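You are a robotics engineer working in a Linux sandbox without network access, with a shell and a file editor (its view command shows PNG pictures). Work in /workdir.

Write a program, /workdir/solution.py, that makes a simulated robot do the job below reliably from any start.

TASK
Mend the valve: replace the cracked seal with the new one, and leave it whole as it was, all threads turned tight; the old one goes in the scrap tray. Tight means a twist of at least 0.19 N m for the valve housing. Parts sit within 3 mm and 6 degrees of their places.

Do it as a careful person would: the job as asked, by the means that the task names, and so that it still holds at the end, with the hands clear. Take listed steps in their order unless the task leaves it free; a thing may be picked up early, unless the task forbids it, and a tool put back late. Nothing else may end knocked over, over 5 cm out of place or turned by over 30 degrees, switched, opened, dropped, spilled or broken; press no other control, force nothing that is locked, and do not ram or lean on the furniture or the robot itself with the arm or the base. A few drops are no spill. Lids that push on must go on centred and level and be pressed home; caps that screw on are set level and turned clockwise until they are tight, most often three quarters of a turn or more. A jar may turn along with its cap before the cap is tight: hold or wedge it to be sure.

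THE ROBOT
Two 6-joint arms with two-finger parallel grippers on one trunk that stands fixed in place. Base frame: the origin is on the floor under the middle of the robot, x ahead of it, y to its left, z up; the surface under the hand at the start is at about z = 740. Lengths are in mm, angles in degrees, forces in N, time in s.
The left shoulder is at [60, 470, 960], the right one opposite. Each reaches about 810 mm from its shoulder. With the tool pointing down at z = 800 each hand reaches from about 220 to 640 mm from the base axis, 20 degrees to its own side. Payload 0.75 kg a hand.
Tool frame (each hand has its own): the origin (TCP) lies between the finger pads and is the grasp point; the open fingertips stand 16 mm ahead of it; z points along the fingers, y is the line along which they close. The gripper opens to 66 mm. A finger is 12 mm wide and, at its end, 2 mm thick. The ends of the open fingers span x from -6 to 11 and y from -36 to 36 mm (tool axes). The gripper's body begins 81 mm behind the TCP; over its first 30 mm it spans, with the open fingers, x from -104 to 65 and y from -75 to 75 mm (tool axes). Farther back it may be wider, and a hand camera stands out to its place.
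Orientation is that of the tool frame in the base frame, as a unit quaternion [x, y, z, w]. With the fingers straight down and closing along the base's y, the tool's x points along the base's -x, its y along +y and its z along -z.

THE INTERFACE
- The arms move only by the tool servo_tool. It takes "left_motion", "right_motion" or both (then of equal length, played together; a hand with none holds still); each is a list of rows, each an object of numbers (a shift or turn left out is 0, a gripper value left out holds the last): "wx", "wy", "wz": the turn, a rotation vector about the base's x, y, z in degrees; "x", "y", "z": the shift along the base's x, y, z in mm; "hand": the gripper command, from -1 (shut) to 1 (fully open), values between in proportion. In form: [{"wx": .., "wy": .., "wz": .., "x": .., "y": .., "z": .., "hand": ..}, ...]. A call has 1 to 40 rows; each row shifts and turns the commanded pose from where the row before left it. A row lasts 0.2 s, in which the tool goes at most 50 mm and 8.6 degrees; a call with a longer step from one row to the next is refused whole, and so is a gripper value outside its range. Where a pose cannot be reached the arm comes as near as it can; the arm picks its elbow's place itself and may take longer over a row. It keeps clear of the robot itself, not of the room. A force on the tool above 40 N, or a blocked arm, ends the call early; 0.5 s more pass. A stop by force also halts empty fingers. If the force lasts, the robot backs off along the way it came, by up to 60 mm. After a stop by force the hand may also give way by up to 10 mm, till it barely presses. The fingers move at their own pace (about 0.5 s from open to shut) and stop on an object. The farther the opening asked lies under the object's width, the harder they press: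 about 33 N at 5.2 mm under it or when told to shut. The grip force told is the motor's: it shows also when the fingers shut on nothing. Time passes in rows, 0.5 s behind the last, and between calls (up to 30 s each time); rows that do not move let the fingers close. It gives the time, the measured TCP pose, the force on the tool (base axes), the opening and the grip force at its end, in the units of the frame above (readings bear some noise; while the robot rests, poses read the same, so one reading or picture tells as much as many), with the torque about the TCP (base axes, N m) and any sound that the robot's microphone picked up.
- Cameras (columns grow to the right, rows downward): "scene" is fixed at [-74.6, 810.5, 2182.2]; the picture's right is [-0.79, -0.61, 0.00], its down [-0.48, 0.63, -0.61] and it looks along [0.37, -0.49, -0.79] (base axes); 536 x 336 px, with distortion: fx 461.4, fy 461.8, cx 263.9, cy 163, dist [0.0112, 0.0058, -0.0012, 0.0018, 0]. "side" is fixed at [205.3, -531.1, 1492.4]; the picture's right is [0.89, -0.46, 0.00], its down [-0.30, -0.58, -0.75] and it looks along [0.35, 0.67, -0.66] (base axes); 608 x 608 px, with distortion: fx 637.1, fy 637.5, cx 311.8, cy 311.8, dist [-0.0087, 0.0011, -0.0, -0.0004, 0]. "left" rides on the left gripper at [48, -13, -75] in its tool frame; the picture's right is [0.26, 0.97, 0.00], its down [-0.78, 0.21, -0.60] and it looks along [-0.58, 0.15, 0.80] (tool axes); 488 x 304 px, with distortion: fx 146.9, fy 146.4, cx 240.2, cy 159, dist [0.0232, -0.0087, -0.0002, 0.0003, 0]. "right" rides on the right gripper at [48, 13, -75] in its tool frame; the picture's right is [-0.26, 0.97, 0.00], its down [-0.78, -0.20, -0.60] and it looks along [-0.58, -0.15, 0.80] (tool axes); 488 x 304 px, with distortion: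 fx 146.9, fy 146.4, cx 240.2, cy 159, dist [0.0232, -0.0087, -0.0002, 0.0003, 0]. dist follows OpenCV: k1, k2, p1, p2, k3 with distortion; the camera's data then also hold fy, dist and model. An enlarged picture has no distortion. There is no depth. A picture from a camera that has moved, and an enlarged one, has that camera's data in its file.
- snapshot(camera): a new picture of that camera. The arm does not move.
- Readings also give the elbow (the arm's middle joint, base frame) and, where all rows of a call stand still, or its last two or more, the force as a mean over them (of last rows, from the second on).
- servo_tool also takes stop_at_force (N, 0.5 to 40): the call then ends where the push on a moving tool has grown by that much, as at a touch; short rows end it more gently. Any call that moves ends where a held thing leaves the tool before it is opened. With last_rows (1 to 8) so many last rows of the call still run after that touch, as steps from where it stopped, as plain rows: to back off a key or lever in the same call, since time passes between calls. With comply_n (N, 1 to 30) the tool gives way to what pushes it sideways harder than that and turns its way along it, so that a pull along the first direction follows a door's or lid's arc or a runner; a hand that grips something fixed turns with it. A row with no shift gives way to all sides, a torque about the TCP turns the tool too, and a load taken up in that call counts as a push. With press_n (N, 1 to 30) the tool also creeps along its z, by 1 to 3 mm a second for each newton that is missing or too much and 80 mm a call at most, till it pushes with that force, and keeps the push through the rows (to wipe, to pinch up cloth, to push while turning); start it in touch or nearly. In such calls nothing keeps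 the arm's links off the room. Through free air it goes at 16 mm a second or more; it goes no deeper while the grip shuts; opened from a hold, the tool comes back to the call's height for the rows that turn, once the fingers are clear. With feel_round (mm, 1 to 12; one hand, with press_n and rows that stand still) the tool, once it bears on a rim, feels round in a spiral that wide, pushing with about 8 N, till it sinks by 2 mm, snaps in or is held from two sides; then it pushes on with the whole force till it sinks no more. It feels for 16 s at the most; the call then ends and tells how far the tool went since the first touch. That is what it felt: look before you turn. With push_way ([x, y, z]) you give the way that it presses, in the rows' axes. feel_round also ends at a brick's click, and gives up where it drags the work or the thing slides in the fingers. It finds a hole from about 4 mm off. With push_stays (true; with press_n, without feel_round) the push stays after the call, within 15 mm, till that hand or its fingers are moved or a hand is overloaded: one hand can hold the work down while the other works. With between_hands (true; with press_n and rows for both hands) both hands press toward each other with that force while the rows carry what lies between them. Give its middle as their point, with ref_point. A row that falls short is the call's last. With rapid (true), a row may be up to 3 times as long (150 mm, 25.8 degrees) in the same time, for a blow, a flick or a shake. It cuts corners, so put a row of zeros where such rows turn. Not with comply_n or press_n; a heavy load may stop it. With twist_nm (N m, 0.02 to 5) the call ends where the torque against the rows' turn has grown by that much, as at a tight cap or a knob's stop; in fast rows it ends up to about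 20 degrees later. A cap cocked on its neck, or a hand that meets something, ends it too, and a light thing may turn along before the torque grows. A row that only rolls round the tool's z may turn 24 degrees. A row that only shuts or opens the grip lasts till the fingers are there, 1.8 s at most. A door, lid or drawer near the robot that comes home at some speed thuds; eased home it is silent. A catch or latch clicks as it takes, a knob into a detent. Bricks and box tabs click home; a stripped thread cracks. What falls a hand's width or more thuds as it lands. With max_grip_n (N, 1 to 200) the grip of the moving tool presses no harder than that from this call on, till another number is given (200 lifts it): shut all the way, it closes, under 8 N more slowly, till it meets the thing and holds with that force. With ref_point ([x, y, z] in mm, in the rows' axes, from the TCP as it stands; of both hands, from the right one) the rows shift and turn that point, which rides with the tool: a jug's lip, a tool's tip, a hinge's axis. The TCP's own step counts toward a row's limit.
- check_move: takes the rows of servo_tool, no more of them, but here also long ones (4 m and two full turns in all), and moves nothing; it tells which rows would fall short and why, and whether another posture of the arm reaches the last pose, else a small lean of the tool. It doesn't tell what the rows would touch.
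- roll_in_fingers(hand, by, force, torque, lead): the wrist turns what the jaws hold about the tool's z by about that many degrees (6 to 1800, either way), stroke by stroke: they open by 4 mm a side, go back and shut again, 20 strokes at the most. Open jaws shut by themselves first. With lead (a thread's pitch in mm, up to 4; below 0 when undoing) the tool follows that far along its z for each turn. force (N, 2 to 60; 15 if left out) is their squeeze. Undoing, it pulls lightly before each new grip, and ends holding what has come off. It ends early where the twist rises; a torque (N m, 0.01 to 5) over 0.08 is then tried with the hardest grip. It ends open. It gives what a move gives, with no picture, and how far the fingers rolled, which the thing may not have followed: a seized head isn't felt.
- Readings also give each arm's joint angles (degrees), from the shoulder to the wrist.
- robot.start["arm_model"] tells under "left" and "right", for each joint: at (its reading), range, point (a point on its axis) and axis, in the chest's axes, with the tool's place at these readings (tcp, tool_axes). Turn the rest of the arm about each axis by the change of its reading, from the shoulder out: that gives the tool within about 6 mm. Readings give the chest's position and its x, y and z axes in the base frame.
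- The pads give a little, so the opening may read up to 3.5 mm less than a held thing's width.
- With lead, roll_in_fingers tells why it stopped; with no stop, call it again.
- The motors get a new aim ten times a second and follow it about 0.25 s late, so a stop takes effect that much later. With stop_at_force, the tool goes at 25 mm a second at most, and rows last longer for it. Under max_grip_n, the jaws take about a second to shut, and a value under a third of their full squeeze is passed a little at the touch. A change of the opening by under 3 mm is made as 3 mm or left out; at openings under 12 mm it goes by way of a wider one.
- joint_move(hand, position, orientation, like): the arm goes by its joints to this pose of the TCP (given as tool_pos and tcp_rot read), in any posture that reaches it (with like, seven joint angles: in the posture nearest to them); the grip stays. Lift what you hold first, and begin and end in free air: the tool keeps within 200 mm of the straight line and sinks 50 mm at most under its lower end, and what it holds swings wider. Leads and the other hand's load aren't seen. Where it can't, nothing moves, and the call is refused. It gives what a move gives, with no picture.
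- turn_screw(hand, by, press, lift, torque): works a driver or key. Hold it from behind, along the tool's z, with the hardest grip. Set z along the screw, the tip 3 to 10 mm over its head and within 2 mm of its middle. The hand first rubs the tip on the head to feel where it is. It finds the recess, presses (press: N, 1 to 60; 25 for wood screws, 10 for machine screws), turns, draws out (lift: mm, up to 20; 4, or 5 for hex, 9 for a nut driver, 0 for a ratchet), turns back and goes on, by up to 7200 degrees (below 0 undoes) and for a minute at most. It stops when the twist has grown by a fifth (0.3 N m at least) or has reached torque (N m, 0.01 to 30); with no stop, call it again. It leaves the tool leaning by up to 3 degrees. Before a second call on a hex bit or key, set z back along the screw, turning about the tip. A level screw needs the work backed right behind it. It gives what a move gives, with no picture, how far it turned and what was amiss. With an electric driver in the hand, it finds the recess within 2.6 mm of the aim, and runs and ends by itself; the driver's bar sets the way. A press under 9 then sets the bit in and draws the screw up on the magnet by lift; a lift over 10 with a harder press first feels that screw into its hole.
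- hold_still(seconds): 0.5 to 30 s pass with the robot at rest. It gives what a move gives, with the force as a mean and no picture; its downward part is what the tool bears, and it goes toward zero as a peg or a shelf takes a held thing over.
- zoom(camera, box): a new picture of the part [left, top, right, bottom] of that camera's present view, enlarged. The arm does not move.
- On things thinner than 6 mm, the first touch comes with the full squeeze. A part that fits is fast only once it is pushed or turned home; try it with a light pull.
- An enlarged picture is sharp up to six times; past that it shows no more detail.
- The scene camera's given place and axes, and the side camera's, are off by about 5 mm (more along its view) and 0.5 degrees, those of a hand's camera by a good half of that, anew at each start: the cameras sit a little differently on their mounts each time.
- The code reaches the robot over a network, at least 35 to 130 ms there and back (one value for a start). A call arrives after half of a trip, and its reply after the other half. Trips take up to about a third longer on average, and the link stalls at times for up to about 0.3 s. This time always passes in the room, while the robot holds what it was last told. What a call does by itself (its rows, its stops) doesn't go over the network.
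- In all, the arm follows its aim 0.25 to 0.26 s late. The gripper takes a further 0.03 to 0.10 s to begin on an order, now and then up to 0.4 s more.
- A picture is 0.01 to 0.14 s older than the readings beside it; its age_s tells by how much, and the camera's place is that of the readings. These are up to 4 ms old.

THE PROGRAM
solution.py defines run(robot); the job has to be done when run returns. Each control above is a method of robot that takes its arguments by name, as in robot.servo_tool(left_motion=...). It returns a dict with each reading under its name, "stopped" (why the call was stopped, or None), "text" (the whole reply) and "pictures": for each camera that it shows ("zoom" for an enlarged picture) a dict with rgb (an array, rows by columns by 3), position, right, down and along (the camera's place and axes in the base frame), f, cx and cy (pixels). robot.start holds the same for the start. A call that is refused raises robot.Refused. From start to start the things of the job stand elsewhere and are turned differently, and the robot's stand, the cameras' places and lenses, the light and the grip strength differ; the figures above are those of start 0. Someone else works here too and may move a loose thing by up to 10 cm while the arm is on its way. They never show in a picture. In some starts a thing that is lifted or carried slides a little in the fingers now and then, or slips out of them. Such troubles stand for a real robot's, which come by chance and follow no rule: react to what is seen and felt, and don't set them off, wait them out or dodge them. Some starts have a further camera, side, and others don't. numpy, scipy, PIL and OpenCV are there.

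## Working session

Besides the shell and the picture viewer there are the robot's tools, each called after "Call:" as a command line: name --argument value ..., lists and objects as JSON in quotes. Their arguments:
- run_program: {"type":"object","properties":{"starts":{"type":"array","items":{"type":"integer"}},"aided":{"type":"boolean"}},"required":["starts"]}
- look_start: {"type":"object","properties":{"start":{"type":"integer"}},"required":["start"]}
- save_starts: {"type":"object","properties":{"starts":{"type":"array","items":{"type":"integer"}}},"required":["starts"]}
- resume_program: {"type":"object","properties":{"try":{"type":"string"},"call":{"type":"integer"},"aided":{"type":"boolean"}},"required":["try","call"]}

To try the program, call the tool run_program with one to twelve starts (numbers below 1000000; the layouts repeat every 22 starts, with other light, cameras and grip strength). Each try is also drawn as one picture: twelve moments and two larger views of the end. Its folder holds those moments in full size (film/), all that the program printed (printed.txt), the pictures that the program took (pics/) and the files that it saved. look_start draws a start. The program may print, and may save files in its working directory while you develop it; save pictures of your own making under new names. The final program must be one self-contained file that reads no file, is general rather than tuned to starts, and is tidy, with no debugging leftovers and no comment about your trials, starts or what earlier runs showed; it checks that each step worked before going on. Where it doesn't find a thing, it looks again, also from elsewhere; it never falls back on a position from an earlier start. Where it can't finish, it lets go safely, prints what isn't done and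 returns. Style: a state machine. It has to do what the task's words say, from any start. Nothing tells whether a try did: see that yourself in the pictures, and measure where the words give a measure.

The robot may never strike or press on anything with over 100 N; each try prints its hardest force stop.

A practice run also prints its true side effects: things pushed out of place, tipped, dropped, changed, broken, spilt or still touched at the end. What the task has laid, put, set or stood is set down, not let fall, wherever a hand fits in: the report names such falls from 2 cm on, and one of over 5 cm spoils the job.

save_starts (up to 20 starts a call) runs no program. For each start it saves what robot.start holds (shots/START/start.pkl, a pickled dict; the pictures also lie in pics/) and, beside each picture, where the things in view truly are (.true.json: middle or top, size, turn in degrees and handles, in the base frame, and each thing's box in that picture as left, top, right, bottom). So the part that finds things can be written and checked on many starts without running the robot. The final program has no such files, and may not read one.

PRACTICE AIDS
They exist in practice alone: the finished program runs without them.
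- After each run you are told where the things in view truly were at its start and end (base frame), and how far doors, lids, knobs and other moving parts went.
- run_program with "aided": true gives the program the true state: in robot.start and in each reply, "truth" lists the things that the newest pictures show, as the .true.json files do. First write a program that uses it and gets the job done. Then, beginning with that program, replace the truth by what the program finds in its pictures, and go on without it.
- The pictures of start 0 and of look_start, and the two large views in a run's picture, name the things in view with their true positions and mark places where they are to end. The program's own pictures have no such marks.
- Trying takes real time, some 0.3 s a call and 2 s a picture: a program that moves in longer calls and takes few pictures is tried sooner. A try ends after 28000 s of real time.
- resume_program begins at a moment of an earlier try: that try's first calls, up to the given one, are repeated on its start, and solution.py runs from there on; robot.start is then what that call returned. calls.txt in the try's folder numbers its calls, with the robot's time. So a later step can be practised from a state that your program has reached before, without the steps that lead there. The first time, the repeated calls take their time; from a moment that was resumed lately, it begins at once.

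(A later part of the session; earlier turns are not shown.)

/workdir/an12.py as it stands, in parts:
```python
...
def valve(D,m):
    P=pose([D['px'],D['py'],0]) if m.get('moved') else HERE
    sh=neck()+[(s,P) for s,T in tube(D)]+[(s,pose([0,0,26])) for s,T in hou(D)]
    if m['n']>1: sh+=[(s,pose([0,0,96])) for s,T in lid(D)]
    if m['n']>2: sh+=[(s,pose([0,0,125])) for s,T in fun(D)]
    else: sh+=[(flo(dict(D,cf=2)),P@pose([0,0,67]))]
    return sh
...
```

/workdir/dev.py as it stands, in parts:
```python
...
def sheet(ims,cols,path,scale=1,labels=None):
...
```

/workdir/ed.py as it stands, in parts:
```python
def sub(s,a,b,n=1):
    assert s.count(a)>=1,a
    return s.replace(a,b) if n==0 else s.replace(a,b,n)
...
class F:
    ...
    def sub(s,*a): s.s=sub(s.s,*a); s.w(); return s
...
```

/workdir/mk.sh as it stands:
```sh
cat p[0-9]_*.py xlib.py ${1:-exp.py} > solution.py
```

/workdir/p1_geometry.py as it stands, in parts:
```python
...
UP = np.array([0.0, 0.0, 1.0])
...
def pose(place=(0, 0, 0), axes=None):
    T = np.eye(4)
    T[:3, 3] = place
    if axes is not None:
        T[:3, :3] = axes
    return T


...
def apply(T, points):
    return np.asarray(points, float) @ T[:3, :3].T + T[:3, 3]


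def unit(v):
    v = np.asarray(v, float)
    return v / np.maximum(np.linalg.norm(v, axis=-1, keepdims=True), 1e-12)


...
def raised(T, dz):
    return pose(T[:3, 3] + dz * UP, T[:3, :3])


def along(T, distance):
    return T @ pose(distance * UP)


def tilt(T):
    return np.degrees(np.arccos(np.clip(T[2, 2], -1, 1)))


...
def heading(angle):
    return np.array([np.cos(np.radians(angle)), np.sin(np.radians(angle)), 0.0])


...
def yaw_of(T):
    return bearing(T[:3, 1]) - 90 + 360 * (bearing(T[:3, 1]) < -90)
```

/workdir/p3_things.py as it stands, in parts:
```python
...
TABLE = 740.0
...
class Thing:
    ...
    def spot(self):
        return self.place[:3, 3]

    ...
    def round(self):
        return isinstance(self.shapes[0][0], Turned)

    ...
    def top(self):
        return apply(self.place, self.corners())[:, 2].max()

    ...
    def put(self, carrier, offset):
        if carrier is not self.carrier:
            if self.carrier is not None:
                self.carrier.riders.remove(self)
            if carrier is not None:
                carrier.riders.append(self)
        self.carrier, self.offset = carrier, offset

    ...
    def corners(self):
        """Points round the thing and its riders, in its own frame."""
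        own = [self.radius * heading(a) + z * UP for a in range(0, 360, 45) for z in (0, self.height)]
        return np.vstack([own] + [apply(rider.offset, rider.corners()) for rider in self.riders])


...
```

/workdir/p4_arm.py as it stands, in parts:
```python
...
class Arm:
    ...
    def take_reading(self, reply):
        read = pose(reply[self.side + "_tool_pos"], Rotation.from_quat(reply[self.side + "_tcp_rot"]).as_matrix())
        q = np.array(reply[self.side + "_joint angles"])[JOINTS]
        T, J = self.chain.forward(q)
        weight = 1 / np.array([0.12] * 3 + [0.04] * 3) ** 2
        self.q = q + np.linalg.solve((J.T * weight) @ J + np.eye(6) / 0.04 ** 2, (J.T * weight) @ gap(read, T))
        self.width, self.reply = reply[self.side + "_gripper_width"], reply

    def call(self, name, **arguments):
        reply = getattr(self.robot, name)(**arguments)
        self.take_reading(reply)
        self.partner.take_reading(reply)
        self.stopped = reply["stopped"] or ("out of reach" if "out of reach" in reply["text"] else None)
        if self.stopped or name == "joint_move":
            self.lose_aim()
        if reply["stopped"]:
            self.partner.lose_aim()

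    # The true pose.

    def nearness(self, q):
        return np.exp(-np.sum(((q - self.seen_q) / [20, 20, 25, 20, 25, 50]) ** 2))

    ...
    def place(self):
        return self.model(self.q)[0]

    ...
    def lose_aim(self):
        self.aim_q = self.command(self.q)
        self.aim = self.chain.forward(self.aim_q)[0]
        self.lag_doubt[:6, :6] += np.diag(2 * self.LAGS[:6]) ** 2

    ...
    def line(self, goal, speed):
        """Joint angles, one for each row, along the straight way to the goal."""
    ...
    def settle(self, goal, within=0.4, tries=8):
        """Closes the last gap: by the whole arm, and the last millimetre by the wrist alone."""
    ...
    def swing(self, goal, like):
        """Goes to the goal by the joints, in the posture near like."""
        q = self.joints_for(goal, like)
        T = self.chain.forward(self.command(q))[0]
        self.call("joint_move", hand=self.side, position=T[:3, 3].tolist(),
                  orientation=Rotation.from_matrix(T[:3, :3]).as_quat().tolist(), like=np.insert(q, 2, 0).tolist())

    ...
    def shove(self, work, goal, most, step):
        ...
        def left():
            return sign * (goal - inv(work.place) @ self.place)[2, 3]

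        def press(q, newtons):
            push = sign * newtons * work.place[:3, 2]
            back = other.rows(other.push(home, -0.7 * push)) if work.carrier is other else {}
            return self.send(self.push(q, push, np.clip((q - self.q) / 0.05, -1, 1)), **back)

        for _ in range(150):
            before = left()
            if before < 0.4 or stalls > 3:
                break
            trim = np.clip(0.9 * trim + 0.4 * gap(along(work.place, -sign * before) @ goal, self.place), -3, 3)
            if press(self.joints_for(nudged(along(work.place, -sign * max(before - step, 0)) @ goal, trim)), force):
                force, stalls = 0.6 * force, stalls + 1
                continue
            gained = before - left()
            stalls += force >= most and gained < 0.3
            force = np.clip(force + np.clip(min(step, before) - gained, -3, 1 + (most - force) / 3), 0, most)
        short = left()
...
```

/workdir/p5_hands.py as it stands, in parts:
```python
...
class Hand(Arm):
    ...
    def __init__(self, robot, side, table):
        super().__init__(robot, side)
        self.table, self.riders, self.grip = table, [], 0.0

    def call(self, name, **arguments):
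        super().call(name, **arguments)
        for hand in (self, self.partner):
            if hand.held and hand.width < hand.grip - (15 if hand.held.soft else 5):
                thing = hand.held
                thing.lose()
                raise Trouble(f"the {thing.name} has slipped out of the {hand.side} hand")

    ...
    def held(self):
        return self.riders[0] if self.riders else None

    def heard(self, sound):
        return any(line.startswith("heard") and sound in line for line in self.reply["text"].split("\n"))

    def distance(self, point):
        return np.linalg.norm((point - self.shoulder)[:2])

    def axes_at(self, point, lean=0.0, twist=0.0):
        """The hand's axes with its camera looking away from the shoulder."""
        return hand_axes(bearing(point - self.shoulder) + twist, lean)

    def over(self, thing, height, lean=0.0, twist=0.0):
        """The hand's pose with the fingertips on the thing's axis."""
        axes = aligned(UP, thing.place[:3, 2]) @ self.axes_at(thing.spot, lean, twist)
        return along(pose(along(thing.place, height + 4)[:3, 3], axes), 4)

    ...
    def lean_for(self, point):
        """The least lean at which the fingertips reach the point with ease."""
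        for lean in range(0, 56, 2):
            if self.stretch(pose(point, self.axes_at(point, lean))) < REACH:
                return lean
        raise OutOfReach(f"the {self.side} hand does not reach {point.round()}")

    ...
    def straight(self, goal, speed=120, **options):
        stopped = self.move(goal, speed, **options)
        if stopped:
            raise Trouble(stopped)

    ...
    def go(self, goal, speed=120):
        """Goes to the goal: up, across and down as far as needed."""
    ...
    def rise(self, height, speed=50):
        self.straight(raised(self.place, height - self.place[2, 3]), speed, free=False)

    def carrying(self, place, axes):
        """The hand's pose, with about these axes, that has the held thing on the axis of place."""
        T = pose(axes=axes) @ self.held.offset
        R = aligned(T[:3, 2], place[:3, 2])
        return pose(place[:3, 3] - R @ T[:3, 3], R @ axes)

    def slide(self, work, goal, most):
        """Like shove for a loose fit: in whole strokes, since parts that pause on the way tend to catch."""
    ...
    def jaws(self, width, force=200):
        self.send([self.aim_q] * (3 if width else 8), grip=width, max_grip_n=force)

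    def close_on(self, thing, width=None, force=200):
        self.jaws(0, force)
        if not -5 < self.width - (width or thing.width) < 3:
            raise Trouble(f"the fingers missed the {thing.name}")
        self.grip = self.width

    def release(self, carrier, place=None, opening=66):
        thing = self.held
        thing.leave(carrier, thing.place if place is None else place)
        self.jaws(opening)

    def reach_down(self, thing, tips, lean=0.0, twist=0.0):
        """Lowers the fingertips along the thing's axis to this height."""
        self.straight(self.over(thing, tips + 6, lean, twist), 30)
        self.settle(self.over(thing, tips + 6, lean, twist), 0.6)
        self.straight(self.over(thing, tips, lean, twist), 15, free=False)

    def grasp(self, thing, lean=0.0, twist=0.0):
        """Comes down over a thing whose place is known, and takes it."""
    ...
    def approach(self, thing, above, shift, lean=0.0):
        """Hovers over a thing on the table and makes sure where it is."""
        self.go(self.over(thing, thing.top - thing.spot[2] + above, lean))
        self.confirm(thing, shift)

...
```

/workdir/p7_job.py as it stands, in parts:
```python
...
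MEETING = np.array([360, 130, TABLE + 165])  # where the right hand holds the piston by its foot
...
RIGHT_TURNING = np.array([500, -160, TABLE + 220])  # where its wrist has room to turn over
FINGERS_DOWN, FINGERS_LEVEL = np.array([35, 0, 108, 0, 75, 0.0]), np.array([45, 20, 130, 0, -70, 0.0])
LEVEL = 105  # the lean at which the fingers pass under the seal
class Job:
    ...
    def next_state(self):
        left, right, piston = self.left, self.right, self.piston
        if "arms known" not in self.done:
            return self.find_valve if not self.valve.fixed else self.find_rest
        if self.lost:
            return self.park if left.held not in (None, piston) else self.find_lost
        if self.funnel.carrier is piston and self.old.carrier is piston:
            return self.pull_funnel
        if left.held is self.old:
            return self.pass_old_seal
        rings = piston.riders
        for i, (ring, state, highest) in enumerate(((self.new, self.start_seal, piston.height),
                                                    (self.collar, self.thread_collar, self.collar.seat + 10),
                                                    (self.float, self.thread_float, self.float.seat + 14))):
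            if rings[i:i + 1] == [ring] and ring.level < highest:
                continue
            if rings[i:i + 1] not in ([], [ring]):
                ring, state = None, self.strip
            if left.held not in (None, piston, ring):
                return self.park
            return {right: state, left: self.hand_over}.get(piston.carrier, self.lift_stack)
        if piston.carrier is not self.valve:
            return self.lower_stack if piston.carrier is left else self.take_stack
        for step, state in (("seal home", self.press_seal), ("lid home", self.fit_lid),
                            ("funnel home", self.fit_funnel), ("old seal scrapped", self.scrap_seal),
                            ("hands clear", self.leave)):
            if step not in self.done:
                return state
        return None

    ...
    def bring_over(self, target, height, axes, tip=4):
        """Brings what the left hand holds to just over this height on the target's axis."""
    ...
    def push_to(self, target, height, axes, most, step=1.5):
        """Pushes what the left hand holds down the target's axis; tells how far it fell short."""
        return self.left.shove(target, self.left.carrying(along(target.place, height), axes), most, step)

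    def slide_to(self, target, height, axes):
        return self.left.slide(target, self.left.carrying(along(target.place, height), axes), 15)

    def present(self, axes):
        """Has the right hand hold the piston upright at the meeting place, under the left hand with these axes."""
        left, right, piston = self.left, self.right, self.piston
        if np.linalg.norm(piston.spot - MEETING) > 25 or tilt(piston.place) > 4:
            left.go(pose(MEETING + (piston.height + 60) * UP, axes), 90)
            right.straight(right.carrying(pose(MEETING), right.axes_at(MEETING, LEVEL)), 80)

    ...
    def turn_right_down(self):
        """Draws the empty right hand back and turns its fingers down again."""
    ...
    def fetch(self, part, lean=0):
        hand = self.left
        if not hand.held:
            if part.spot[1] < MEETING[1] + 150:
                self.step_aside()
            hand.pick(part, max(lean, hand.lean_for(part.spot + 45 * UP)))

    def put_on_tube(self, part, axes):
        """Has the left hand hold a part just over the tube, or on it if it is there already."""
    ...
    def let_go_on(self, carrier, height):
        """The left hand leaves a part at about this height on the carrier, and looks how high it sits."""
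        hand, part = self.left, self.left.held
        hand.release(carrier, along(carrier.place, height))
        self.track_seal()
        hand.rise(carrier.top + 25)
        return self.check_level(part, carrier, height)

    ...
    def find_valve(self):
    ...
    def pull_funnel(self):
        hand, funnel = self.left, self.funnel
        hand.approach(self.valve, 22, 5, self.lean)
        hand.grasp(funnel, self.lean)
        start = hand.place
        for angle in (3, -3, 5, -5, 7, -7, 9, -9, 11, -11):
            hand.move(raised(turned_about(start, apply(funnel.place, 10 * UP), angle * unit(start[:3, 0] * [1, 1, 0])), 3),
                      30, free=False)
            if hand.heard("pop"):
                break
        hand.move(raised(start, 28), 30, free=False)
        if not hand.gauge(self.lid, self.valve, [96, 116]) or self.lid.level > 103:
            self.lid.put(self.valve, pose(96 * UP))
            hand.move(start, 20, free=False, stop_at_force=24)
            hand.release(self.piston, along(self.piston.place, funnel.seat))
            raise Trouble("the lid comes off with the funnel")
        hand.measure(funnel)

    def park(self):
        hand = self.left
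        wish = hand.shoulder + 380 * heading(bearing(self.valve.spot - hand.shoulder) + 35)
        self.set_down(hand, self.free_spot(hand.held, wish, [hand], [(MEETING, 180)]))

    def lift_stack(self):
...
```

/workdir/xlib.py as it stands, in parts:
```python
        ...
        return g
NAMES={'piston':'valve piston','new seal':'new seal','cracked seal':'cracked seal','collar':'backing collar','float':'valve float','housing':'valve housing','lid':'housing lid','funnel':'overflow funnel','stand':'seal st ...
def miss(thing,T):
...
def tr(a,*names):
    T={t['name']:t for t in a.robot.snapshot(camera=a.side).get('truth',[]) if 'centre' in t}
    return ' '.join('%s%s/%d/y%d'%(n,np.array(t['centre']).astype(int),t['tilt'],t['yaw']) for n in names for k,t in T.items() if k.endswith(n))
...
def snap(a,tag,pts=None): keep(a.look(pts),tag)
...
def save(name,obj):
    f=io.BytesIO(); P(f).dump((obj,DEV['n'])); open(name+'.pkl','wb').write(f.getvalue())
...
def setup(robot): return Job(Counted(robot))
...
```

```bash
cd /workdir && cat ed.py && cat > e1.py <<'E'
from ed import *
f=F(4)
f.sub('''        if reply["stopped"]:
            self.partner.lose_aim()
''','''        if reply["stopped"]:
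            self.partner.lose_aim()

    def heard(self, sound):
        return any(line.startswith("heard") and sound in line for line in self.reply["text"].split("\\n"))
''')
f.sub('''            if before < 0.4 or stalls > 3:
''','''            if before < 0.4 or stalls > 3 or self.heard("snap"):
''')
f=F(5)
f.sub('''    def heard(self, sound):
        return any(line.startswith("heard") and sound in line for line in self.reply["text"].split("\\n"))

''','')
f.sub('''self.table, self.riders, self.grip = table, [], 0.0''','''self.table, self.riders, self.grip, self.snapped = table, [], 0.0, False''')
f.sub('''        super().call(name, **arguments)
''','''        super().call(name, **arguments)
        self.snapped |= self.heard("snap")
''')
f=F(7)
f.sub('''    def present(self, axes):''','''    def ease_in(self, height, axes):
        """Lowers the lid or the funnel to this height in the valve; where it catches, tries again a little aside."""
        hand, part = self.left, self.left.held
        for i, aside in enumerate([0 * UP] + [1.2 * heading(a) for a in (0, 180, 90, 270, 45, 225, 135, 315)]):
            axis = pose(aside) @ self.valve.place
            if i:
                above = hand.carrying(along(axis, part.spot[2] - TABLE + 5), axes)
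                hand.straight(above, 20, free=False)
                hand.settle(above, 0.25, 4)
            goal = hand.carrying(along(axis, height), axes)
            if part is self.lid:
                hand.move(goal, 25, free=False, stop_at_force=20)
            else:
                hand.shove(self.valve, goal, 8, 1.5)
            if part.spot[2] - TABLE < height + 4:
                return True
        return False

    def press_on(self, part, width, depth, most):
        """Presses on a part in the valve with the fingertips this far apart, up to depth below its top."""
        hand = self.left
        lean = hand.lean_for(self.valve.spot + 190 * UP)
        hand.approach(self.valve, 25, 3, lean)
        hand.jaws(width)
        hand.reach_down(part, part.height + 1, lean)
        hand.shove(part, hand.over(part, part.height - depth, lean), most, 1.5)
        hand.rise(self.valve.top + 25)
        hand.jaws(66)

    def present(self, axes):''')
E
python3 e1.py
cat > exp.py <<'E'
def test(robot):
    j=setup(robot); L=j.left; valve=j.valve; DEV['quiet']=True
    j.find_valve(); j.done.add('arms known'); j.pull_funnel(); j.park(); j.lift_stack()
    axes=L.axes_at(valve.spot,j.lean)
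    j.slide_to(valve,29,axes); L.release(valve,along(valve.place,29)); j.lid.put(valve,pose(97*UP)); L.rise(valve.top+25)
    print('>> lean',j.lean,'snapped',L.snapped, tr(L,'lid','piston')); save('cp%d'%DEV['n'],(j,'fit_lid'))
    j.put_on_tube(j.lid,axes); L.slide(valve,raised(L.place,50),20)
    mv=L.move; out=[]
    def move(goal,*a,**k):
        r=mv(goal,*a,**k)
        if 'stop_at_force' in k: out.append('%.0f%s'%(L.held.spot[2]-TABLE,(L.held.spot-valve.spot)[:2].round(1) if L.held.spot[2]-TABLE>108 else ''))
        return r
    L.move=move
    for i in range(4):
        j.bring_over(valve,135,axes); j.ease_in(104,axes); out.append('|')
        if i<3: L.rise(L.place[2,3]+50,25)
    del L.move
    print('>> lid',' '.join(out))
    j.push_to(valve,96,axes,10); s=L.snapped
    print('>> lid level %.1f'%j.let_go_on(valve,96),s,DEV['n'])
    n=DEV['n']; j.press_on(j.lid,40,6,32); print('>> lid pressed',L.snapped,DEV['n']-n,tr(L,'lid')); L.snapped=False
    j.fetch(j.funnel,j.lean); out=[]; sh=L.shove
    def shove(*a):
        r=sh(*a); out.append('%.0f%s'%(L.held.spot[2]-TABLE,(L.held.spot-valve.spot)[:2].round(1) if L.held.spot[2]-TABLE>130 else '')); return r
    L.shove=shove
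    for i in range(3):
        j.bring_over(valve,135,axes); j.ease_in(126,axes); out.append('|')
        if i<2: L.rise(L.place[2,3]+25,25)
    del L.shove
    print('>> funnel',' '.join(out)); s=L.snapped
    print('>> funnel level %.1f'%j.let_go_on(j.piston,96),s,DEV['n']); save('cp%d'%DEV['n'],(j,'fit_lid'))
    n=DEV['n']; j.press_on(j.funnel,26,14,32); print('>> funnel pressed',L.snapped,DEV['n']-n,tr(L,'funnel'))
    # housing
    lean=0; L.approach(valve,15,3,lean); L.reach_down(j.housing,62,lean); L.close_on(j.housing)
    o=[]
    for a in [-1.5]*6+[1.5]*6:
        r=L.robot.servo_tool(left_motion=[dict(wz=a),{},{}]); L.take_reading(r); o.append('%.1f/%.2f'%(yaw_of(L.place),r['left_moment'][2]))
    print('>> held',' '.join(o),tr(L,'valve housing'))
    L.lose_aim(); L.jaws(66); L.rise(valve.top+25); o=[]
    for a in [-1.5]*4+[1.5]*4:
        r=L.robot.servo_tool(left_motion=[dict(wz=a),{},{}]); L.take_reading(r); o.append('%.1f/%.2f'%(yaw_of(L.place),r['left_moment'][2]))
    print('>> free',' '.join(o))
E
sh mk.sh
```

```text
def sub(s,a,b,n=1):
    assert s.count(a)>=1,a
    return s.replace(a,b) if n==0 else s.replace(a,b,n)
def between(s,a,b,new):
    i=s.index(a); j=s.index(b,i); return s[:i]+new+s[j:]
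class F:
    def __init__(s,n):
        import glob; s.p=glob.glob('/workdir/p%d_*.py'%n)[0] if isinstance(n,int) else n; s.s=open(s.p).read()
    def sub(s,*a): s.s=sub(s.s,*a); s.w(); return s
    def between(s,*a): s.s=between(s.s,*a); s.w(); return s
    def w(s): open(s.p,'w').write(s.s)
```

Call:
run_program --starts '[4,7,9,18,2,12,15,19]' --aided true

```text
start 4: the program ran to its end; ended at 539 s after 338 calls; force stops 0; side effects: none; picture: runs/080_start4/film.png
truly, at the start (base frame, mm): valve piston middle [520.0, 310.0, 822.0], turned -90.0 degrees; new seal middle [493.0, 149.0, 762.0], turned -58.0 degrees; valve housing middle [520.0, 310.0, 804.0], turned -90.0 degrees; housing lid middle [520.0, 310.0, 845.0], turned -90.0 degrees; overflow funnel middle [520.0, 310.0, 884.0], turned -90.0 degrees; cracked seal middle [520.0, 310.0, 789.0], turned -90.0 degrees; scrap top [520.0, -180.0, 744.0], turned -90.0 degrees; seal stand middle [493.0, 149.0, 753.0], turned -58.0 degrees; scrap tray middle [520.0, -180.0, 752.0], turned -90.0 degrees
truly, at the end (base frame, mm): valve piston middle [520.0, 310.0, 822.0], turned -94.0 degrees; new seal middle [493.0, 149.0, 762.0], turned -58.0 degrees; valve housing middle [520.0, 310.0, 804.0], turned -88.0 degrees; housing lid middle [520.0, 310.0, 845.0], turned -94.0 degrees; overflow funnel middle [520.0, 310.0, 884.0], turned -92.0 degrees; cracked seal middle [521.0, 310.0, 789.0], turned -94.0 degrees; scrap top [520.0, -180.0, 744.0], turned -90.0 degrees; leaflet middle [718.0, 254.0, 873.0], turned -102.0 degrees; seal stand middle [493.0, 149.0, 753.0], turned -58.0 degrees; scrap tray middle [520.0, -180.0, 752.0], turned -90.0 degrees
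>> lean 0 snapped False lid[520 310 846]/0/y-92 piston[519 310 822]/0/y-91
>> lid 127[ 2.3 -0.9] 126[2.7 0. ] 105 | 126[ 6.3 -1.2] 103 | 105 | 138[11.3 -2. ] 100 |
>> lid level 96.5 False 165
>> lid pressed True 19 lid[520 310 845]/0/y-96
>> funnel 126 | 127 | 127 |
>> funnel level 96.9 False 289
>> funnel pressed True 19 funnel[520 310 884]/0/y-92
>> held -18.8/0.32 -18.9/0.76 -19.2/1.10 -19.3/1.33 -20.8/1.40 -22.5/1.31 -22.5/1.05 -22.5/0.77 -22.4/0.19 -22.4/-0.13 -21.8/-0.35 -20.2/-0.41 valve housing[520 310 804]/0/y-88
>> free -18.9/0.00 -20.3/-0.02 -21.8/0.01 -23.3/0.02 -21.9/-0.07 -20.5/-0.02 -19.2/-0.03 -17.8/-0.01
END ok

start 7: the program ran to its end; ended at 176 s after 87 calls; force stops 0; side effects: none; picture: runs/080_start7/film.png
truly, at the start (base frame, mm): valve piston middle [570.0, 260.0, 822.0], turned -90.0 degrees; new seal middle [466.0, -18.0, 762.0], turned -128.0 degrees; valve housing middle [570.0, 260.0, 804.0], turned -90.0 degrees; housing lid middle [570.0, 260.0, 845.0], turned -90.0 degrees; overflow funnel middle [570.0, 260.0, 884.0], turned -90.0 degrees; scrap top [570.0, -230.0, 744.0], turned -90.0 degrees; seal stand middle [466.0, -18.0, 753.0], turned -128.0 degrees; scrap tray middle [570.0, -230.0, 752.0], turned -90.0 degrees; leaflet middle [741.0, -8.0, 873.0], turned -91.0 degrees
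truly, at the end (base frame, mm): valve piston middle [572.0, 260.0, 838.0], turned -91.0 degrees; new seal middle [466.0, -18.0, 762.0], turned -128.0 degrees; backing collar middle [569.0, 260.0, 819.0], turned -90.0 degrees; valve float middle [572.0, 259.0, 839.0], turned -91.0 degrees; valve housing middle [570.0, 260.0, 804.0], turned -90.0 degrees; housing lid middle [576.0, 259.0, 860.0], turned -85.0 degrees; overflow funnel middle [423.0, 551.0, 759.0], turned -58.0 degrees; cracked seal middle [567.0, 261.0, 809.0], turned -90.0 degrees; scrap top [570.0, -230.0, 744.0], turned -90.0 degrees; leaflet middle [741.0, -8.0, 873.0], turned -91.0 degrees; scrap tray middle [570.0, -230.0, 752.0], turned -90.0 degrees; seal stand middle [466.0, -18.0, 753.0], turned -128.0 degrees
>> lean 14 snapped False lid[576 259 860]/13/y-85 piston[572 260 838]/9/y-91
END Trouble('the lid does not show on the valve')

start 9: the program ran to its end; ended at 495 s after 310 calls; force stops 0; side effects: none; picture: runs/080_start9/film.png
truly, at the start (base frame, mm): valve piston middle [520.0, 360.0, 822.0], turned -90.0 degrees; new seal middle [435.0, 167.0, 762.0], turned -58.0 degrees; valve housing middle [520.0, 360.0, 804.0], turned -90.0 degrees; housing lid middle [520.0, 360.0, 845.0], turned -90.0 degrees; overflow funnel middle [520.0, 360.0, 884.0], turned -90.0 degrees; cracked seal middle [520.0, 360.0, 789.0], turned -90.0 degrees; scrap top [520.0, -130.0, 744.0], turned -90.0 degrees; seal stand middle [435.0, 167.0, 753.0], turned -58.0 degrees; scrap tray middle [520.0, -130.0, 752.0], turned -90.0 degrees
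truly, at the end (base frame, mm): valve piston middle [520.0, 361.0, 822.0], turned -88.0 degrees; new seal middle [435.0, 167.0, 762.0], turned -58.0 degrees; valve housing middle [520.0, 360.0, 804.0], turned -89.0 degrees; housing lid middle [520.0, 360.0, 845.0], turned -88.0 degrees; overflow funnel middle [520.0, 361.0, 884.0], turned -87.0 degrees; cracked seal middle [520.0, 361.0, 789.0], turned -88.0 degrees; scrap top [520.0, -130.0, 744.0], turned -90.0 degrees; leaflet middle [760.0, 267.0, 873.0], turned -98.0 degrees; seal stand middle [435.0, 167.0, 753.0], turned -58.0 degrees; scrap tray middle [520.0, -130.0, 752.0], turned -90.0 degrees
>> lean 0 snapped False lid[520 360 846]/0/y-90 piston[519 361 822]/0/y-87
>> lid 105 | 105 | 105 | 104 |
>> lid level 98.0 False 151
>> lid pressed True 24 lid[520 360 845]/0/y-89
>> funnel 127 | 127 | 126 |
>> funnel level 97.0 False 264
>> funnel pressed True 17 funnel[520 361 884]/0/y-87
>> held -13.7/0.16 -13.7/0.59 -14.0/0.95 -14.9/1.12 -15.8/1.28 -16.5/1.48 -16.5/1.02 -16.5/0.75 -16.5/0.43 -16.4/0.01 -16.2/-0.31 -14.9/-0.38 valve housing[520 360 804]/0/y-89
>> free -13.2/0.03 -14.9/0.02 -16.2/0.06 -17.8/-0.01 -17.0/-0.03 -15.3/-0.07 -13.9/-0.03 -12.1/-0.02
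END ok

start 18: the program ran to its end; ended at 598 s after 369 calls; force stops 0; side effects: none; picture: runs/080_start18/film.png
truly, at the start (base frame, mm): valve piston middle [520.0, 310.0, 822.0], turned -90.0 degrees; new seal middle [491.0, 124.0, 762.0], turned -97.0 degrees; backing collar middle [520.0, 310.0, 799.0], turned -90.0 degrees; valve housing middle [520.0, 310.0, 804.0], turned -90.0 degrees; housing lid middle [520.0, 310.0, 845.0], turned -90.0 degrees; overflow funnel middle [520.0, 310.0, 884.0], turned -90.0 degrees; cracked seal middle [520.0, 310.0, 789.0], turned -90.0 degrees; scrap top [520.0, -180.0, 744.0], turned -90.0 degrees; seal stand middle [491.0, 124.0, 753.0], turned -97.0 degrees; scrap tray middle [520.0, -180.0, 752.0], turned -90.0 degrees
truly, at the end (base frame, mm): valve piston middle [520.0, 310.0, 822.0], turned -91.0 degrees; new seal middle [491.0, 124.0, 762.0], turned -97.0 degrees; backing collar middle [520.0, 310.0, 799.0], turned -88.0 degrees; valve housing middle [520.0, 310.0, 804.0], turned -90.0 degrees; housing lid middle [520.0, 310.0, 845.0], turned -92.0 degrees; overflow funnel middle [520.0, 310.0, 884.0], turned -88.0 degrees; cracked seal middle [520.0, 310.0, 789.0], turned -91.0 degrees; scrap top [520.0, -180.0, 744.0], turned -90.0 degrees; leaflet middle [748.0, 252.0, 873.0], turned -91.0 degrees; seal stand middle [491.0, 124.0, 753.0], turned -97.0 degrees; scrap tray middle [520.0, -180.0, 752.0], turned -90.0 degrees
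>> lean 0 snapped False lid[520 310 846]/0/y-91 piston[519 311 822]/0/y-91
>> lid 129[1.7 0.2] 129[ 2.9 -1.1] 128[ 0.2 -0.6] 129[ 1.5 -0. ] 128[ 0.7 -1. ] 128[0.7 0.6] 128[ 1.7 -1.3] 128[1.1 0.1] 128[ 2.8 -1.4] | 102 | 104 | 105 |
>> lid level 96.5 True 177
>> lid pressed True 36 lid[520 310 845]/0/y-92
>> funnel 128 | 128 | 128 |
>> funnel level 97.8 False 318
>> funnel pressed True 22 funnel[520 310 884]/0/y-88
>> held -18.5/0.30 -18.6/0.78 -18.7/1.14 -19.8/1.26 -21.2/1.26 -22.6/1.33 -22.7/0.90 -22.7/0.61 -22.6/0.17 -22.5/-0.20 -21.6/-0.35 -19.9/-0.29 valve housing[520 310 804]/0/y-90
>> free -18.8/0.08 -20.1/0.02 -21.8/0.04 -23.1/0.09 -22.4/-0.01 -20.8/-0.03 -19.5/-0.03 -17.8/-0.05
END ok

start 2: the program ran to its end; ended at 153 s after 73 calls; force stops 0; side effects: none; picture: runs/080_start2/film.png
truly, at the start (base frame, mm): valve piston middle [470.0, 210.0, 822.0], turned -90.0 degrees; new seal middle [435.0, -18.0, 762.0], turned -57.0 degrees; valve housing middle [470.0, 210.0, 804.0], turned -90.0 degrees; housing lid middle [470.0, 210.0, 845.0], turned -90.0 degrees; overflow funnel middle [470.0, 210.0, 884.0], turned -90.0 degrees; scrap top [470.0, -280.0, 744.0], turned -90.0 degrees; seal stand middle [435.0, -18.0, 753.0], turned -57.0 degrees; scrap tray middle [470.0, -280.0, 752.0], turned -90.0 degrees; leaflet middle [675.0, 166.0, 873.0], turned -77.0 degrees
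truly, at the end (base frame, mm): valve piston middle [472.0, 209.0, 838.0], turned -90.0 degrees; new seal middle [435.0, -18.0, 762.0], turned -57.0 degrees; backing collar middle [469.0, 210.0, 822.0], turned -91.0 degrees; valve float middle [473.0, 209.0, 843.0], turned -90.0 degrees; valve housing middle [470.0, 210.0, 804.0], turned -89.0 degrees; housing lid middle [477.0, 207.0, 863.0], turned -77.0 degrees; overflow funnel middle [442.0, 490.0, 759.0], turned -55.0 degrees; cracked seal middle [467.0, 211.0, 812.0], turned -93.0 degrees; scrap top [470.0, -280.0, 744.0], turned -90.0 degrees; leaflet middle [675.0, 166.0, 873.0], turned -77.0 degrees; scrap tray middle [470.0, -280.0, 752.0], turned -90.0 degrees; seal stand middle [435.0, -18.0, 753.0], turned -57.0 degrees
>> lean 0 snapped False lid[477 207 863]/15/y-77 piston[472 209 838]/12/y-90
END Trouble('the lid does not show on the valve')

start 12: the program ran to its end; ended at 600 s after 344 calls; force stops 0; side effects: none; picture: runs/080_start12/film.png
truly, at the start (base frame, mm): valve piston middle [520.0, 260.0, 822.0], turned -90.0 degrees; new seal middle [519.0, -58.0, 762.0], turned -79.0 degrees; valve housing middle [520.0, 260.0, 804.0], turned -90.0 degrees; housing lid middle [520.0, 260.0, 845.0], turned -90.0 degrees; overflow funnel middle [520.0, 260.0, 884.0], turned -90.0 degrees; scrap top [520.0, -230.0, 744.0], turned -90.0 degrees; seal stand middle [519.0, -58.0, 753.0], turned -79.0 degrees; scrap tray middle [520.0, -230.0, 752.0], turned -90.0 degrees
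truly, at the end (base frame, mm): valve piston middle [519.0, 260.0, 822.0], turned -89.0 degrees; new seal middle [519.0, -58.0, 762.0], turned -79.0 degrees; valve housing middle [520.0, 260.0, 804.0], turned -86.0 degrees; housing lid middle [520.0, 260.0, 845.0], turned -95.0 degrees; overflow funnel middle [519.0, 260.0, 884.0], turned -95.0 degrees; scrap top [520.0, -230.0, 744.0], turned -90.0 degrees; leaflet middle [753.0, 117.0, 873.0], turned -109.0 degrees; scrap tray middle [520.0, -230.0, 752.0], turned -90.0 degrees; seal stand middle [519.0, -58.0, 753.0], turned -79.0 degrees
>> lean 0 snapped False lid[520 260 846]/0/y-94 piston[519 260 823]/2/y-98
>> lid 131[ 5.  -1.6] 124[ 3.3 -0.9] 118[ 3.1 -1.7] 110[2. 0.] 113[ 1.6 -1.6] 112[ 1.7 -0.6] 112[ 0.8 -1. ] 111[ 0.7 -0.6] 111[ 2.5 -0.9] | 105 | 126[ 4.  -1.9] 99 | 105 |
>> lid level 96.5 False 186
>> lid pressed True 21 lid[520 260 845]/0/y-98
>> funnel 126 | 126 | 126 |
>> funnel level 96.9 False 295
>> funnel pressed True 20 funnel[519 260 884]/0/y-95
>> held -24.2/0.34 -24.3/0.76 -25.0/0.93 -26.4/0.87 -28.1/0.95 -29.4/0.88 -29.4/0.66 -29.4/0.27 -29.4/-0.15 -28.6/-0.35 -27.4/-0.35 -25.6/-0.39 valve housing[520 260 804]/0/y-86
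>> free -24.3/0.01 -25.7/0.03 -27.1/0.02 -28.7/0.03 -27.9/-0.01 -26.1/-0.04 -24.6/0.00 -23.2/0.00
END ok

start 15: the program ran to its end; ended at 623 s after 371 calls; force stops 0; side effects: none; picture: runs/080_start15/film.png
truly, at the start (base frame, mm): valve piston middle [570.0, 310.0, 822.0], turned -90.0 degrees; new seal middle [603.0, 35.0, 762.0], turned -88.0 degrees; valve housing middle [570.0, 310.0, 804.0], turned -90.0 degrees; housing lid middle [570.0, 310.0, 845.0], turned -90.0 degrees; overflow funnel middle [570.0, 310.0, 884.0], turned -90.0 degrees; cracked seal middle [570.0, 310.0, 789.0], turned -90.0 degrees; scrap top [570.0, -180.0, 744.0], turned -90.0 degrees; seal stand middle [603.0, 35.0, 753.0], turned -88.0 degrees
truly, at the end (base frame, mm): valve piston middle [570.0, 310.0, 822.0], turned -92.0 degrees; new seal middle [603.0, 35.0, 762.0], turned -88.0 degrees; valve housing middle [570.0, 310.0, 804.0], turned -90.0 degrees; housing lid middle [570.0, 310.0, 845.0], turned -93.0 degrees; overflow funnel middle [570.0, 310.0, 884.0], turned -90.0 degrees; cracked seal middle [570.0, 310.0, 790.0], turned -91.0 degrees; scrap top [570.0, -180.0, 744.0], turned -90.0 degrees; leaflet middle [855.0, 244.0, 873.0], turned -90.0 degrees; seal stand middle [603.0, 35.0, 753.0], turned -88.0 degrees; scrap tray middle [570.0, -180.0, 752.0], turned -90.0 degrees
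>> lean 10 snapped False lid[570 310 846]/0/y-90 piston[569 310 822]/0/y-91
>> lid 112[ 2.7 -1.5] 105 | 127[ 4.8 -3.1] 127[ 4.  -1.4] 127[ 2.6 -2.6] 126[ 2.  -1.2] 126[ 3.7 -5.3] 126[ 5.9 -3.8] 104 | 104 | 121[ 5.6 -1.1] 114[ 6.  -1.6] 108 |
>> lid level 96.9 False 186
>> lid pressed True 25 lid[570 310 845]/0/y-94
>> funnel 126 | 127 | 127 |
>> funnel level 97.2 False 317
>> funnel pressed True 22 funnel[570 310 884]/0/y-90
>> held -16.8/0.32 -16.8/0.75 -16.9/1.16 -17.0/1.51 -19.0/1.38 -20.9/1.29 -21.1/0.98 -21.0/0.55 -21.0/0.13 -20.7/-0.24 -19.8/-0.42 -18.0/-0.36 valve housing[570 310 804]/0/y-90
>> free -17.5/0.03 -18.8/0.05 -20.3/0.01 -21.6/0.05 -20.9/-0.03 -19.3/-0.02 -17.9/-0.02 -16.7/-0.05
END ok

start 19: the program ran to its end; ended at 8 s after 3 calls; force stops 0; side effects: none; picture: runs/080_start19/film.png
truly, at the start (base frame, mm): valve piston middle [470.0, 260.0, 822.0], turned -90.0 degrees; new seal middle [485.0, 89.0, 762.0], turned -115.0 degrees; valve housing middle [470.0, 260.0, 804.0], turned -90.0 degrees; housing lid middle [470.0, 260.0, 845.0], turned -90.0 degrees; overflow funnel middle [470.0, 260.0, 884.0], turned -90.0 degrees; scrap top [470.0, -230.0, 744.0], turned -90.0 degrees; seal stand middle [485.0, 89.0, 753.0], turned -115.0 degrees; scrap tray middle [470.0, -230.0, 752.0], turned -90.0 degrees
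truly, at the end (base frame, mm): valve piston middle [470.0, 260.0, 822.0], turned -90.0 degrees; new seal middle [485.0, 89.0, 762.0], turned -115.0 degrees; valve housing middle [470.0, 260.0, 804.0], turned -90.0 degrees; housing lid middle [470.0, 260.0, 845.0], turned -90.0 degrees; overflow funnel middle [470.0, 260.0, 884.0], turned -90.0 degrees; scrap top [470.0, -230.0, 744.0], turned -90.0 degrees; scrap tray middle [470.0, -230.0, 752.0], turned -90.0 degrees; leaflet middle [681.0, 222.0, 873.0], turned -78.0 degrees; seal stand middle [485.0, 89.0, 753.0], turned -115.0 degrees
END Trouble('the fingers do not show')
```

```bash
cd /workdir && cat > exp.py <<'E'
def test(robot):
    j=setup(robot); L=j.left; R=j.right; valve=j.valve; DEV['quiet']=True
    try: j.find_valve()
    except Trouble: j.find_valve()
    j.done.add('arms known'); j.pull_funnel(); j.park()
    L.approach(valve,29,5,j.lean); L.grasp(j.piston,j.lean); L.shove(valve,raised(L.place,12),35,3)
    axes=L.axes_at(valve.spot,j.lean)
    j.push_to(valve,29,axes,8); L.release(valve,along(valve.place,29)); j.lid.put(valve,pose(97*UP)); L.rise(valve.top+25)
    print('>> lean',j.lean,'snapped',L.snapped, tr(L,'lid','piston')); save('cp%d'%DEV['n'],(j,'fit_lid'))
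    j.put_on_tube(j.lid,axes); L.slide(valve,raised(L.place,50),20)
    if abs(valve.spot[1]-360)<20:
        L.go(L.carrying(pose(MEETING+30*UP),L.axes_at(MEETING)))
        R.swing(pose(RIGHT_TURNING, R.axes_at(RIGHT_TURNING, 80)), FINGERS_LEVEL); ax=R.axes_at(MEETING,LEVEL); ahead=unit(ax[:,2]*[1,1,0])
        R.straight(pose(j.lid.spot-60*ahead-30*UP,ax)); snap(R,'under',apply(j.lid.place,2*j.lid.corners()))
        R.straight(pose(j.lid.spot-20*ahead-50*UP,ax)); snap(R,'under',apply(j.lid.place,2*j.lid.corners()))
        j.turn_right_down()
    for i in range(4):
        j.bring_over(valve,135,axes); n=DEV['n']; o=''
        if i%2:
            g=L.carrying(along(valve.place,131.5),axes); L.straight(g,15,free=False); L.settle(g,0.25,4)
        for k in range(2):
            s=j.push_to(valve,[122,97][k],axes,9,[1.5,3][k])
            if s>3: o=tr(L,'lid','piston')+' model %s tilt %.1f'%((j.lid.spot-valve.spot).round(1),tilt(j.lid.place)); break
        print('>> lid',i,'%.1f'%(j.lid.spot[2]-TABLE),DEV['n']-n,o)
        L.rise(TABLE+160,25)
E
sh mk.sh
```

```text
(no output)
```

Call:
run_program --starts '[4,7,9,18,12,15]' --aided true

```text
start 4: the program ran to its end; ended at 329 s after 218 calls; force stops 0; side effects: fv lid is still touched; picture: runs/081_start4/film.png
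truly, at the start (base frame, mm): valve piston middle [520.0, 310.0, 822.0], turned -90.0 degrees; new seal middle [493.0, 149.0, 762.0], turned -58.0 degrees; valve housing middle [520.0, 310.0, 804.0], turned -90.0 degrees; housing lid middle [520.0, 310.0, 845.0], turned -90.0 degrees; overflow funnel middle [520.0, 310.0, 884.0], turned -90.0 degrees; cracked seal middle [520.0, 310.0, 789.0], turned -90.0 degrees; scrap top [520.0, -180.0, 744.0], turned -90.0 degrees; seal stand middle [493.0, 149.0, 753.0], turned -58.0 degrees; scrap tray middle [520.0, -180.0, 752.0], turned -90.0 degrees
truly, at the end (base frame, mm): valve piston middle [520.0, 310.0, 822.0], turned -91.0 degrees; new seal middle [493.0, 149.0, 762.0], turned -58.0 degrees; valve float middle [519.0, 309.0, 819.0], turned -95.0 degrees; valve housing middle [520.0, 310.0, 804.0], turned -90.0 degrees; housing lid middle [520.0, 310.0, 901.0], turned -95.0 degrees; overflow funnel middle [438.0, 582.0, 759.0], turned -56.0 degrees; cracked seal middle [520.0, 310.0, 789.0], turned -91.0 degrees; scrap top [520.0, -180.0, 744.0], turned -90.0 degrees; leaflet middle [718.0, 254.0, 873.0], turned -102.0 degrees; seal stand middle [493.0, 149.0, 753.0], turned -58.0 degrees; scrap tray middle [520.0, -180.0, 752.0], turned -90.0 degrees
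>> lean 0 snapped False lid[520 310 846]/0/y-91 piston[520 310 822]/1/y-92
>> lid 0 118.8 30 lid[520 310 869]/2/y-93 piston[520 309 822]/1/y-93 model [  0.3   0.  118.8] tilt 0.0
>> lid 1 97.5 20 
>> lid 2 127.4 18 lid[520 309 876]/0/y-94 piston[520 309 822]/1/y-88 model [  0.6  -0.5 127.4] tilt 0.4
>> lid 3 97.5 27 
END ok

start 7: the program ran to its end; ended at 377 s after 238 calls; force stops 0; side effects: fv lid is still touched; picture: runs/081_start7/film.png
truly, at the start (base frame, mm): valve piston middle [570.0, 260.0, 822.0], turned -90.0 degrees; new seal middle [466.0, -18.0, 762.0], turned -128.0 degrees; valve housing middle [570.0, 260.0, 804.0], turned -90.0 degrees; housing lid middle [570.0, 260.0, 845.0], turned -90.0 degrees; overflow funnel middle [570.0, 260.0, 884.0], turned -90.0 degrees; scrap top [570.0, -230.0, 744.0], turned -90.0 degrees; seal stand middle [466.0, -18.0, 753.0], turned -128.0 degrees; scrap tray middle [570.0, -230.0, 752.0], turned -90.0 degrees; leaflet middle [741.0, -8.0, 873.0], turned -91.0 degrees
truly, at the end (base frame, mm): valve piston middle [569.0, 260.0, 822.0], turned -90.0 degrees; new seal middle [466.0, -18.0, 762.0], turned -128.0 degrees; valve float middle [570.0, 260.0, 819.0], turned -94.0 degrees; valve housing middle [570.0, 260.0, 804.0], turned -90.0 degrees; housing lid middle [569.0, 261.0, 894.0], turned -97.0 degrees; overflow funnel middle [424.0, 551.0, 759.0], turned -58.0 degrees; cracked seal middle [569.0, 260.0, 789.0], turned -90.0 degrees; scrap top [570.0, -230.0, 744.0], turned -90.0 degrees; leaflet middle [741.0, -8.0, 873.0], turned -91.0 degrees; scrap tray middle [570.0, -230.0, 752.0], turned -90.0 degrees; seal stand middle [466.0, -18.0, 753.0], turned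 -128.0 degrees
>> lean 14 snapped False lid[570 260 846]/0/y-98 piston[569 259 822]/1/y-94
>> lid 0 127.6 16 lid[569 259 876]/1/y-97 piston[569 259 822]/1/y-95 model [ -0.   -1.  127.6] tilt 0.0
>> lid 1 98.1 40 
>> lid 2 97.4 27 
>> lid 3 99.9 24 
END ok

start 9: the program ran to its end; ended at 365 s after 233 calls; force stops 0; side effects: fv lid is still touched; picture: runs/081_start9/film.png
truly, at the start (base frame, mm): valve piston middle [520.0, 360.0, 822.0], turned -90.0 degrees; new seal middle [435.0, 167.0, 762.0], turned -58.0 degrees; valve housing middle [520.0, 360.0, 804.0], turned -90.0 degrees; housing lid middle [520.0, 360.0, 845.0], turned -90.0 degrees; overflow funnel middle [520.0, 360.0, 884.0], turned -90.0 degrees; cracked seal middle [520.0, 360.0, 789.0], turned -90.0 degrees; scrap top [520.0, -130.0, 744.0], turned -90.0 degrees; seal stand middle [435.0, 167.0, 753.0], turned -58.0 degrees; scrap tray middle [520.0, -130.0, 752.0], turned -90.0 degrees
truly, at the end (base frame, mm): valve piston middle [519.0, 361.0, 822.0], turned -89.0 degrees; new seal middle [435.0, 167.0, 762.0], turned -58.0 degrees; valve float middle [520.0, 361.0, 819.0], turned -89.0 degrees; valve housing middle [520.0, 360.0, 804.0], turned -90.0 degrees; housing lid middle [519.0, 360.0, 900.0], turned -90.0 degrees; overflow funnel middle [414.0, 613.0, 759.0], turned -51.0 degrees; cracked seal middle [519.0, 361.0, 789.0], turned -89.0 degrees; scrap top [520.0, -130.0, 744.0], turned -90.0 degrees; leaflet middle [760.0, 267.0, 873.0], turned -98.0 degrees; seal stand middle [435.0, 167.0, 753.0], turned -58.0 degrees; scrap tray middle [520.0, -130.0, 752.0], turned -90.0 degrees
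>> lean 0 snapped False lid[520 360 846]/0/y-90 piston[519 361 822]/0/y-88
>> lid 0 97.8 34 
>> lid 1 97.7 31 
>> lid 2 97.8 30 
>> lid 3 97.6 17 
END ok

start 18: the program ran to its end; ended at 362 s after 239 calls; force stops 0; side effects: fv lid is still touched; picture: runs/081_start18/film.png
truly, at the start (base frame, mm): valve piston middle [520.0, 310.0, 822.0], turned -90.0 degrees; new seal middle [491.0, 124.0, 762.0], turned -97.0 degrees; backing collar middle [520.0, 310.0, 799.0], turned -90.0 degrees; valve housing middle [520.0, 310.0, 804.0], turned -90.0 degrees; housing lid middle [520.0, 310.0, 845.0], turned -90.0 degrees; overflow funnel middle [520.0, 310.0, 884.0], turned -90.0 degrees; cracked seal middle [520.0, 310.0, 789.0], turned -90.0 degrees; scrap top [520.0, -180.0, 744.0], turned -90.0 degrees; seal stand middle [491.0, 124.0, 753.0], turned -97.0 degrees; scrap tray middle [520.0, -180.0, 752.0], turned -90.0 degrees
truly, at the end (base frame, mm): valve piston middle [521.0, 311.0, 822.0], turned -89.0 degrees; new seal middle [491.0, 124.0, 762.0], turned -97.0 degrees; backing collar middle [520.0, 310.0, 799.0], turned -89.0 degrees; valve float middle [520.0, 310.0, 819.0], turned -89.0 degrees; valve housing middle [520.0, 310.0, 804.0], turned -90.0 degrees; housing lid middle [522.0, 310.0, 901.0], turned -93.0 degrees; overflow funnel middle [410.0, 577.0, 759.0], turned -55.0 degrees; cracked seal middle [521.0, 311.0, 789.0], turned -89.0 degrees; scrap top [520.0, -180.0, 744.0], turned -90.0 degrees; leaflet middle [748.0, 252.0, 873.0], turned -91.0 degrees; seal stand middle [491.0, 124.0, 753.0], turned -97.0 degrees; scrap tray middle [520.0, -180.0, 752.0], turned -90.0 degrees
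>> lean 0 snapped False lid[520 310 846]/0/y-91 piston[520 310 822]/0/y-91
>> lid 0 96.5 29 
>> lid 1 97.8 32 
>> lid 2 97.6 27 
>> lid 3 97.5 33 
END ok

start 12: the program ran to its end; ended at 330 s after 197 calls; force stops 0; side effects: fv lid is still touched; picture: runs/081_start12/film.png
truly, at the start (base frame, mm): valve piston middle [520.0, 260.0, 822.0], turned -90.0 degrees; new seal middle [519.0, -58.0, 762.0], turned -79.0 degrees; valve housing middle [520.0, 260.0, 804.0], turned -90.0 degrees; housing lid middle [520.0, 260.0, 845.0], turned -90.0 degrees; overflow funnel middle [520.0, 260.0, 884.0], turned -90.0 degrees; scrap top [520.0, -230.0, 744.0], turned -90.0 degrees; seal stand middle [519.0, -58.0, 753.0], turned -79.0 degrees; scrap tray middle [520.0, -230.0, 752.0], turned -90.0 degrees
truly, at the end (base frame, mm): valve piston middle [519.0, 260.0, 822.0], turned -94.0 degrees; new seal middle [519.0, -58.0, 762.0], turned -79.0 degrees; backing collar middle [519.0, 259.0, 799.0], turned -96.0 degrees; valve float middle [519.0, 260.0, 819.0], turned -93.0 degrees; valve housing middle [520.0, 260.0, 804.0], turned -90.0 degrees; housing lid middle [520.0, 260.0, 902.0], turned -97.0 degrees; overflow funnel middle [424.0, 540.0, 759.0], turned -60.0 degrees; scrap top [520.0, -230.0, 744.0], turned -90.0 degrees; leaflet middle [753.0, 117.0, 873.0], turned -109.0 degrees; scrap tray middle [520.0, -230.0, 752.0], turned -90.0 degrees; seal stand middle [519.0, -58.0, 753.0], turned -79.0 degrees
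>> lean 0 snapped False lid[520 260 846]/0/y-91 piston[520 261 822]/0/y-95
>> lid 0 97.1 28 
>> lid 1 97.6 23 
>> lid 2 127.6 18 lid[521 260 876]/1/y-97 piston[519 260 822]/1/y-96 model [ -0.3  -0.7 127.6] tilt 0.2
>> lid 3 97.5 23 
END ok

start 15: the program ran to its end; ended at 241 s after 138 calls; force stops 1, the hardest at 40 N; side effects: fv lid is still touched; picture: runs/081_start15/film.png
truly, at the start (base frame, mm): valve piston middle [570.0, 310.0, 822.0], turned -90.0 degrees; new seal middle [603.0, 35.0, 762.0], turned -88.0 degrees; valve housing middle [570.0, 310.0, 804.0], turned -90.0 degrees; housing lid middle [570.0, 310.0, 845.0], turned -90.0 degrees; overflow funnel middle [570.0, 310.0, 884.0], turned -90.0 degrees; cracked seal middle [570.0, 310.0, 789.0], turned -90.0 degrees; scrap top [570.0, -180.0, 744.0], turned -90.0 degrees; seal stand middle [603.0, 35.0, 753.0], turned -88.0 degrees
truly, at the end (base frame, mm): valve piston middle [575.0, 308.0, 847.0], turned -91.0 degrees; new seal middle [603.0, 35.0, 762.0], turned -88.0 degrees; valve float middle [574.0, 308.0, 845.0], turned -91.0 degrees; valve housing middle [570.0, 310.0, 804.0], turned -90.0 degrees; housing lid middle [592.0, 303.0, 899.0], turned -93.0 degrees; overflow funnel middle [414.0, 591.0, 759.0], turned -54.0 degrees; cracked seal middle [567.0, 311.0, 815.0], turned -91.0 degrees; scrap top [570.0, -180.0, 744.0], turned -90.0 degrees; leaflet middle [855.0, 244.0, 873.0], turned -90.0 degrees; seal stand middle [603.0, 35.0, 753.0], turned -88.0 degrees; scrap tray middle [570.0, -180.0, 752.0], turned -90.0 degrees
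>> lean 10 snapped False lid[570 310 846]/0/y-91 piston[571 310 822]/1/y-91
>> lid 0 97.5 36 
END Trouble('stopped in row 6 (left hand): the force on the tool passed its limit at 40 N (the readings are from after the stop); the commanded pose is now the measured one')
```

```bash
cd /workdir && python3 - <<'E'
from dev import *
L=pickle.load(open('runs/081_start9/log.pkl','rb'))
ims=[e['rgb'] for e in L if e['tag']=='under']; print([i.shape for i in ims])
sheet(ims,2,'pics/a.png',1.5,['a','b'])
E
```

```text
[(308, 488, 3), (308, 488, 3)]
```

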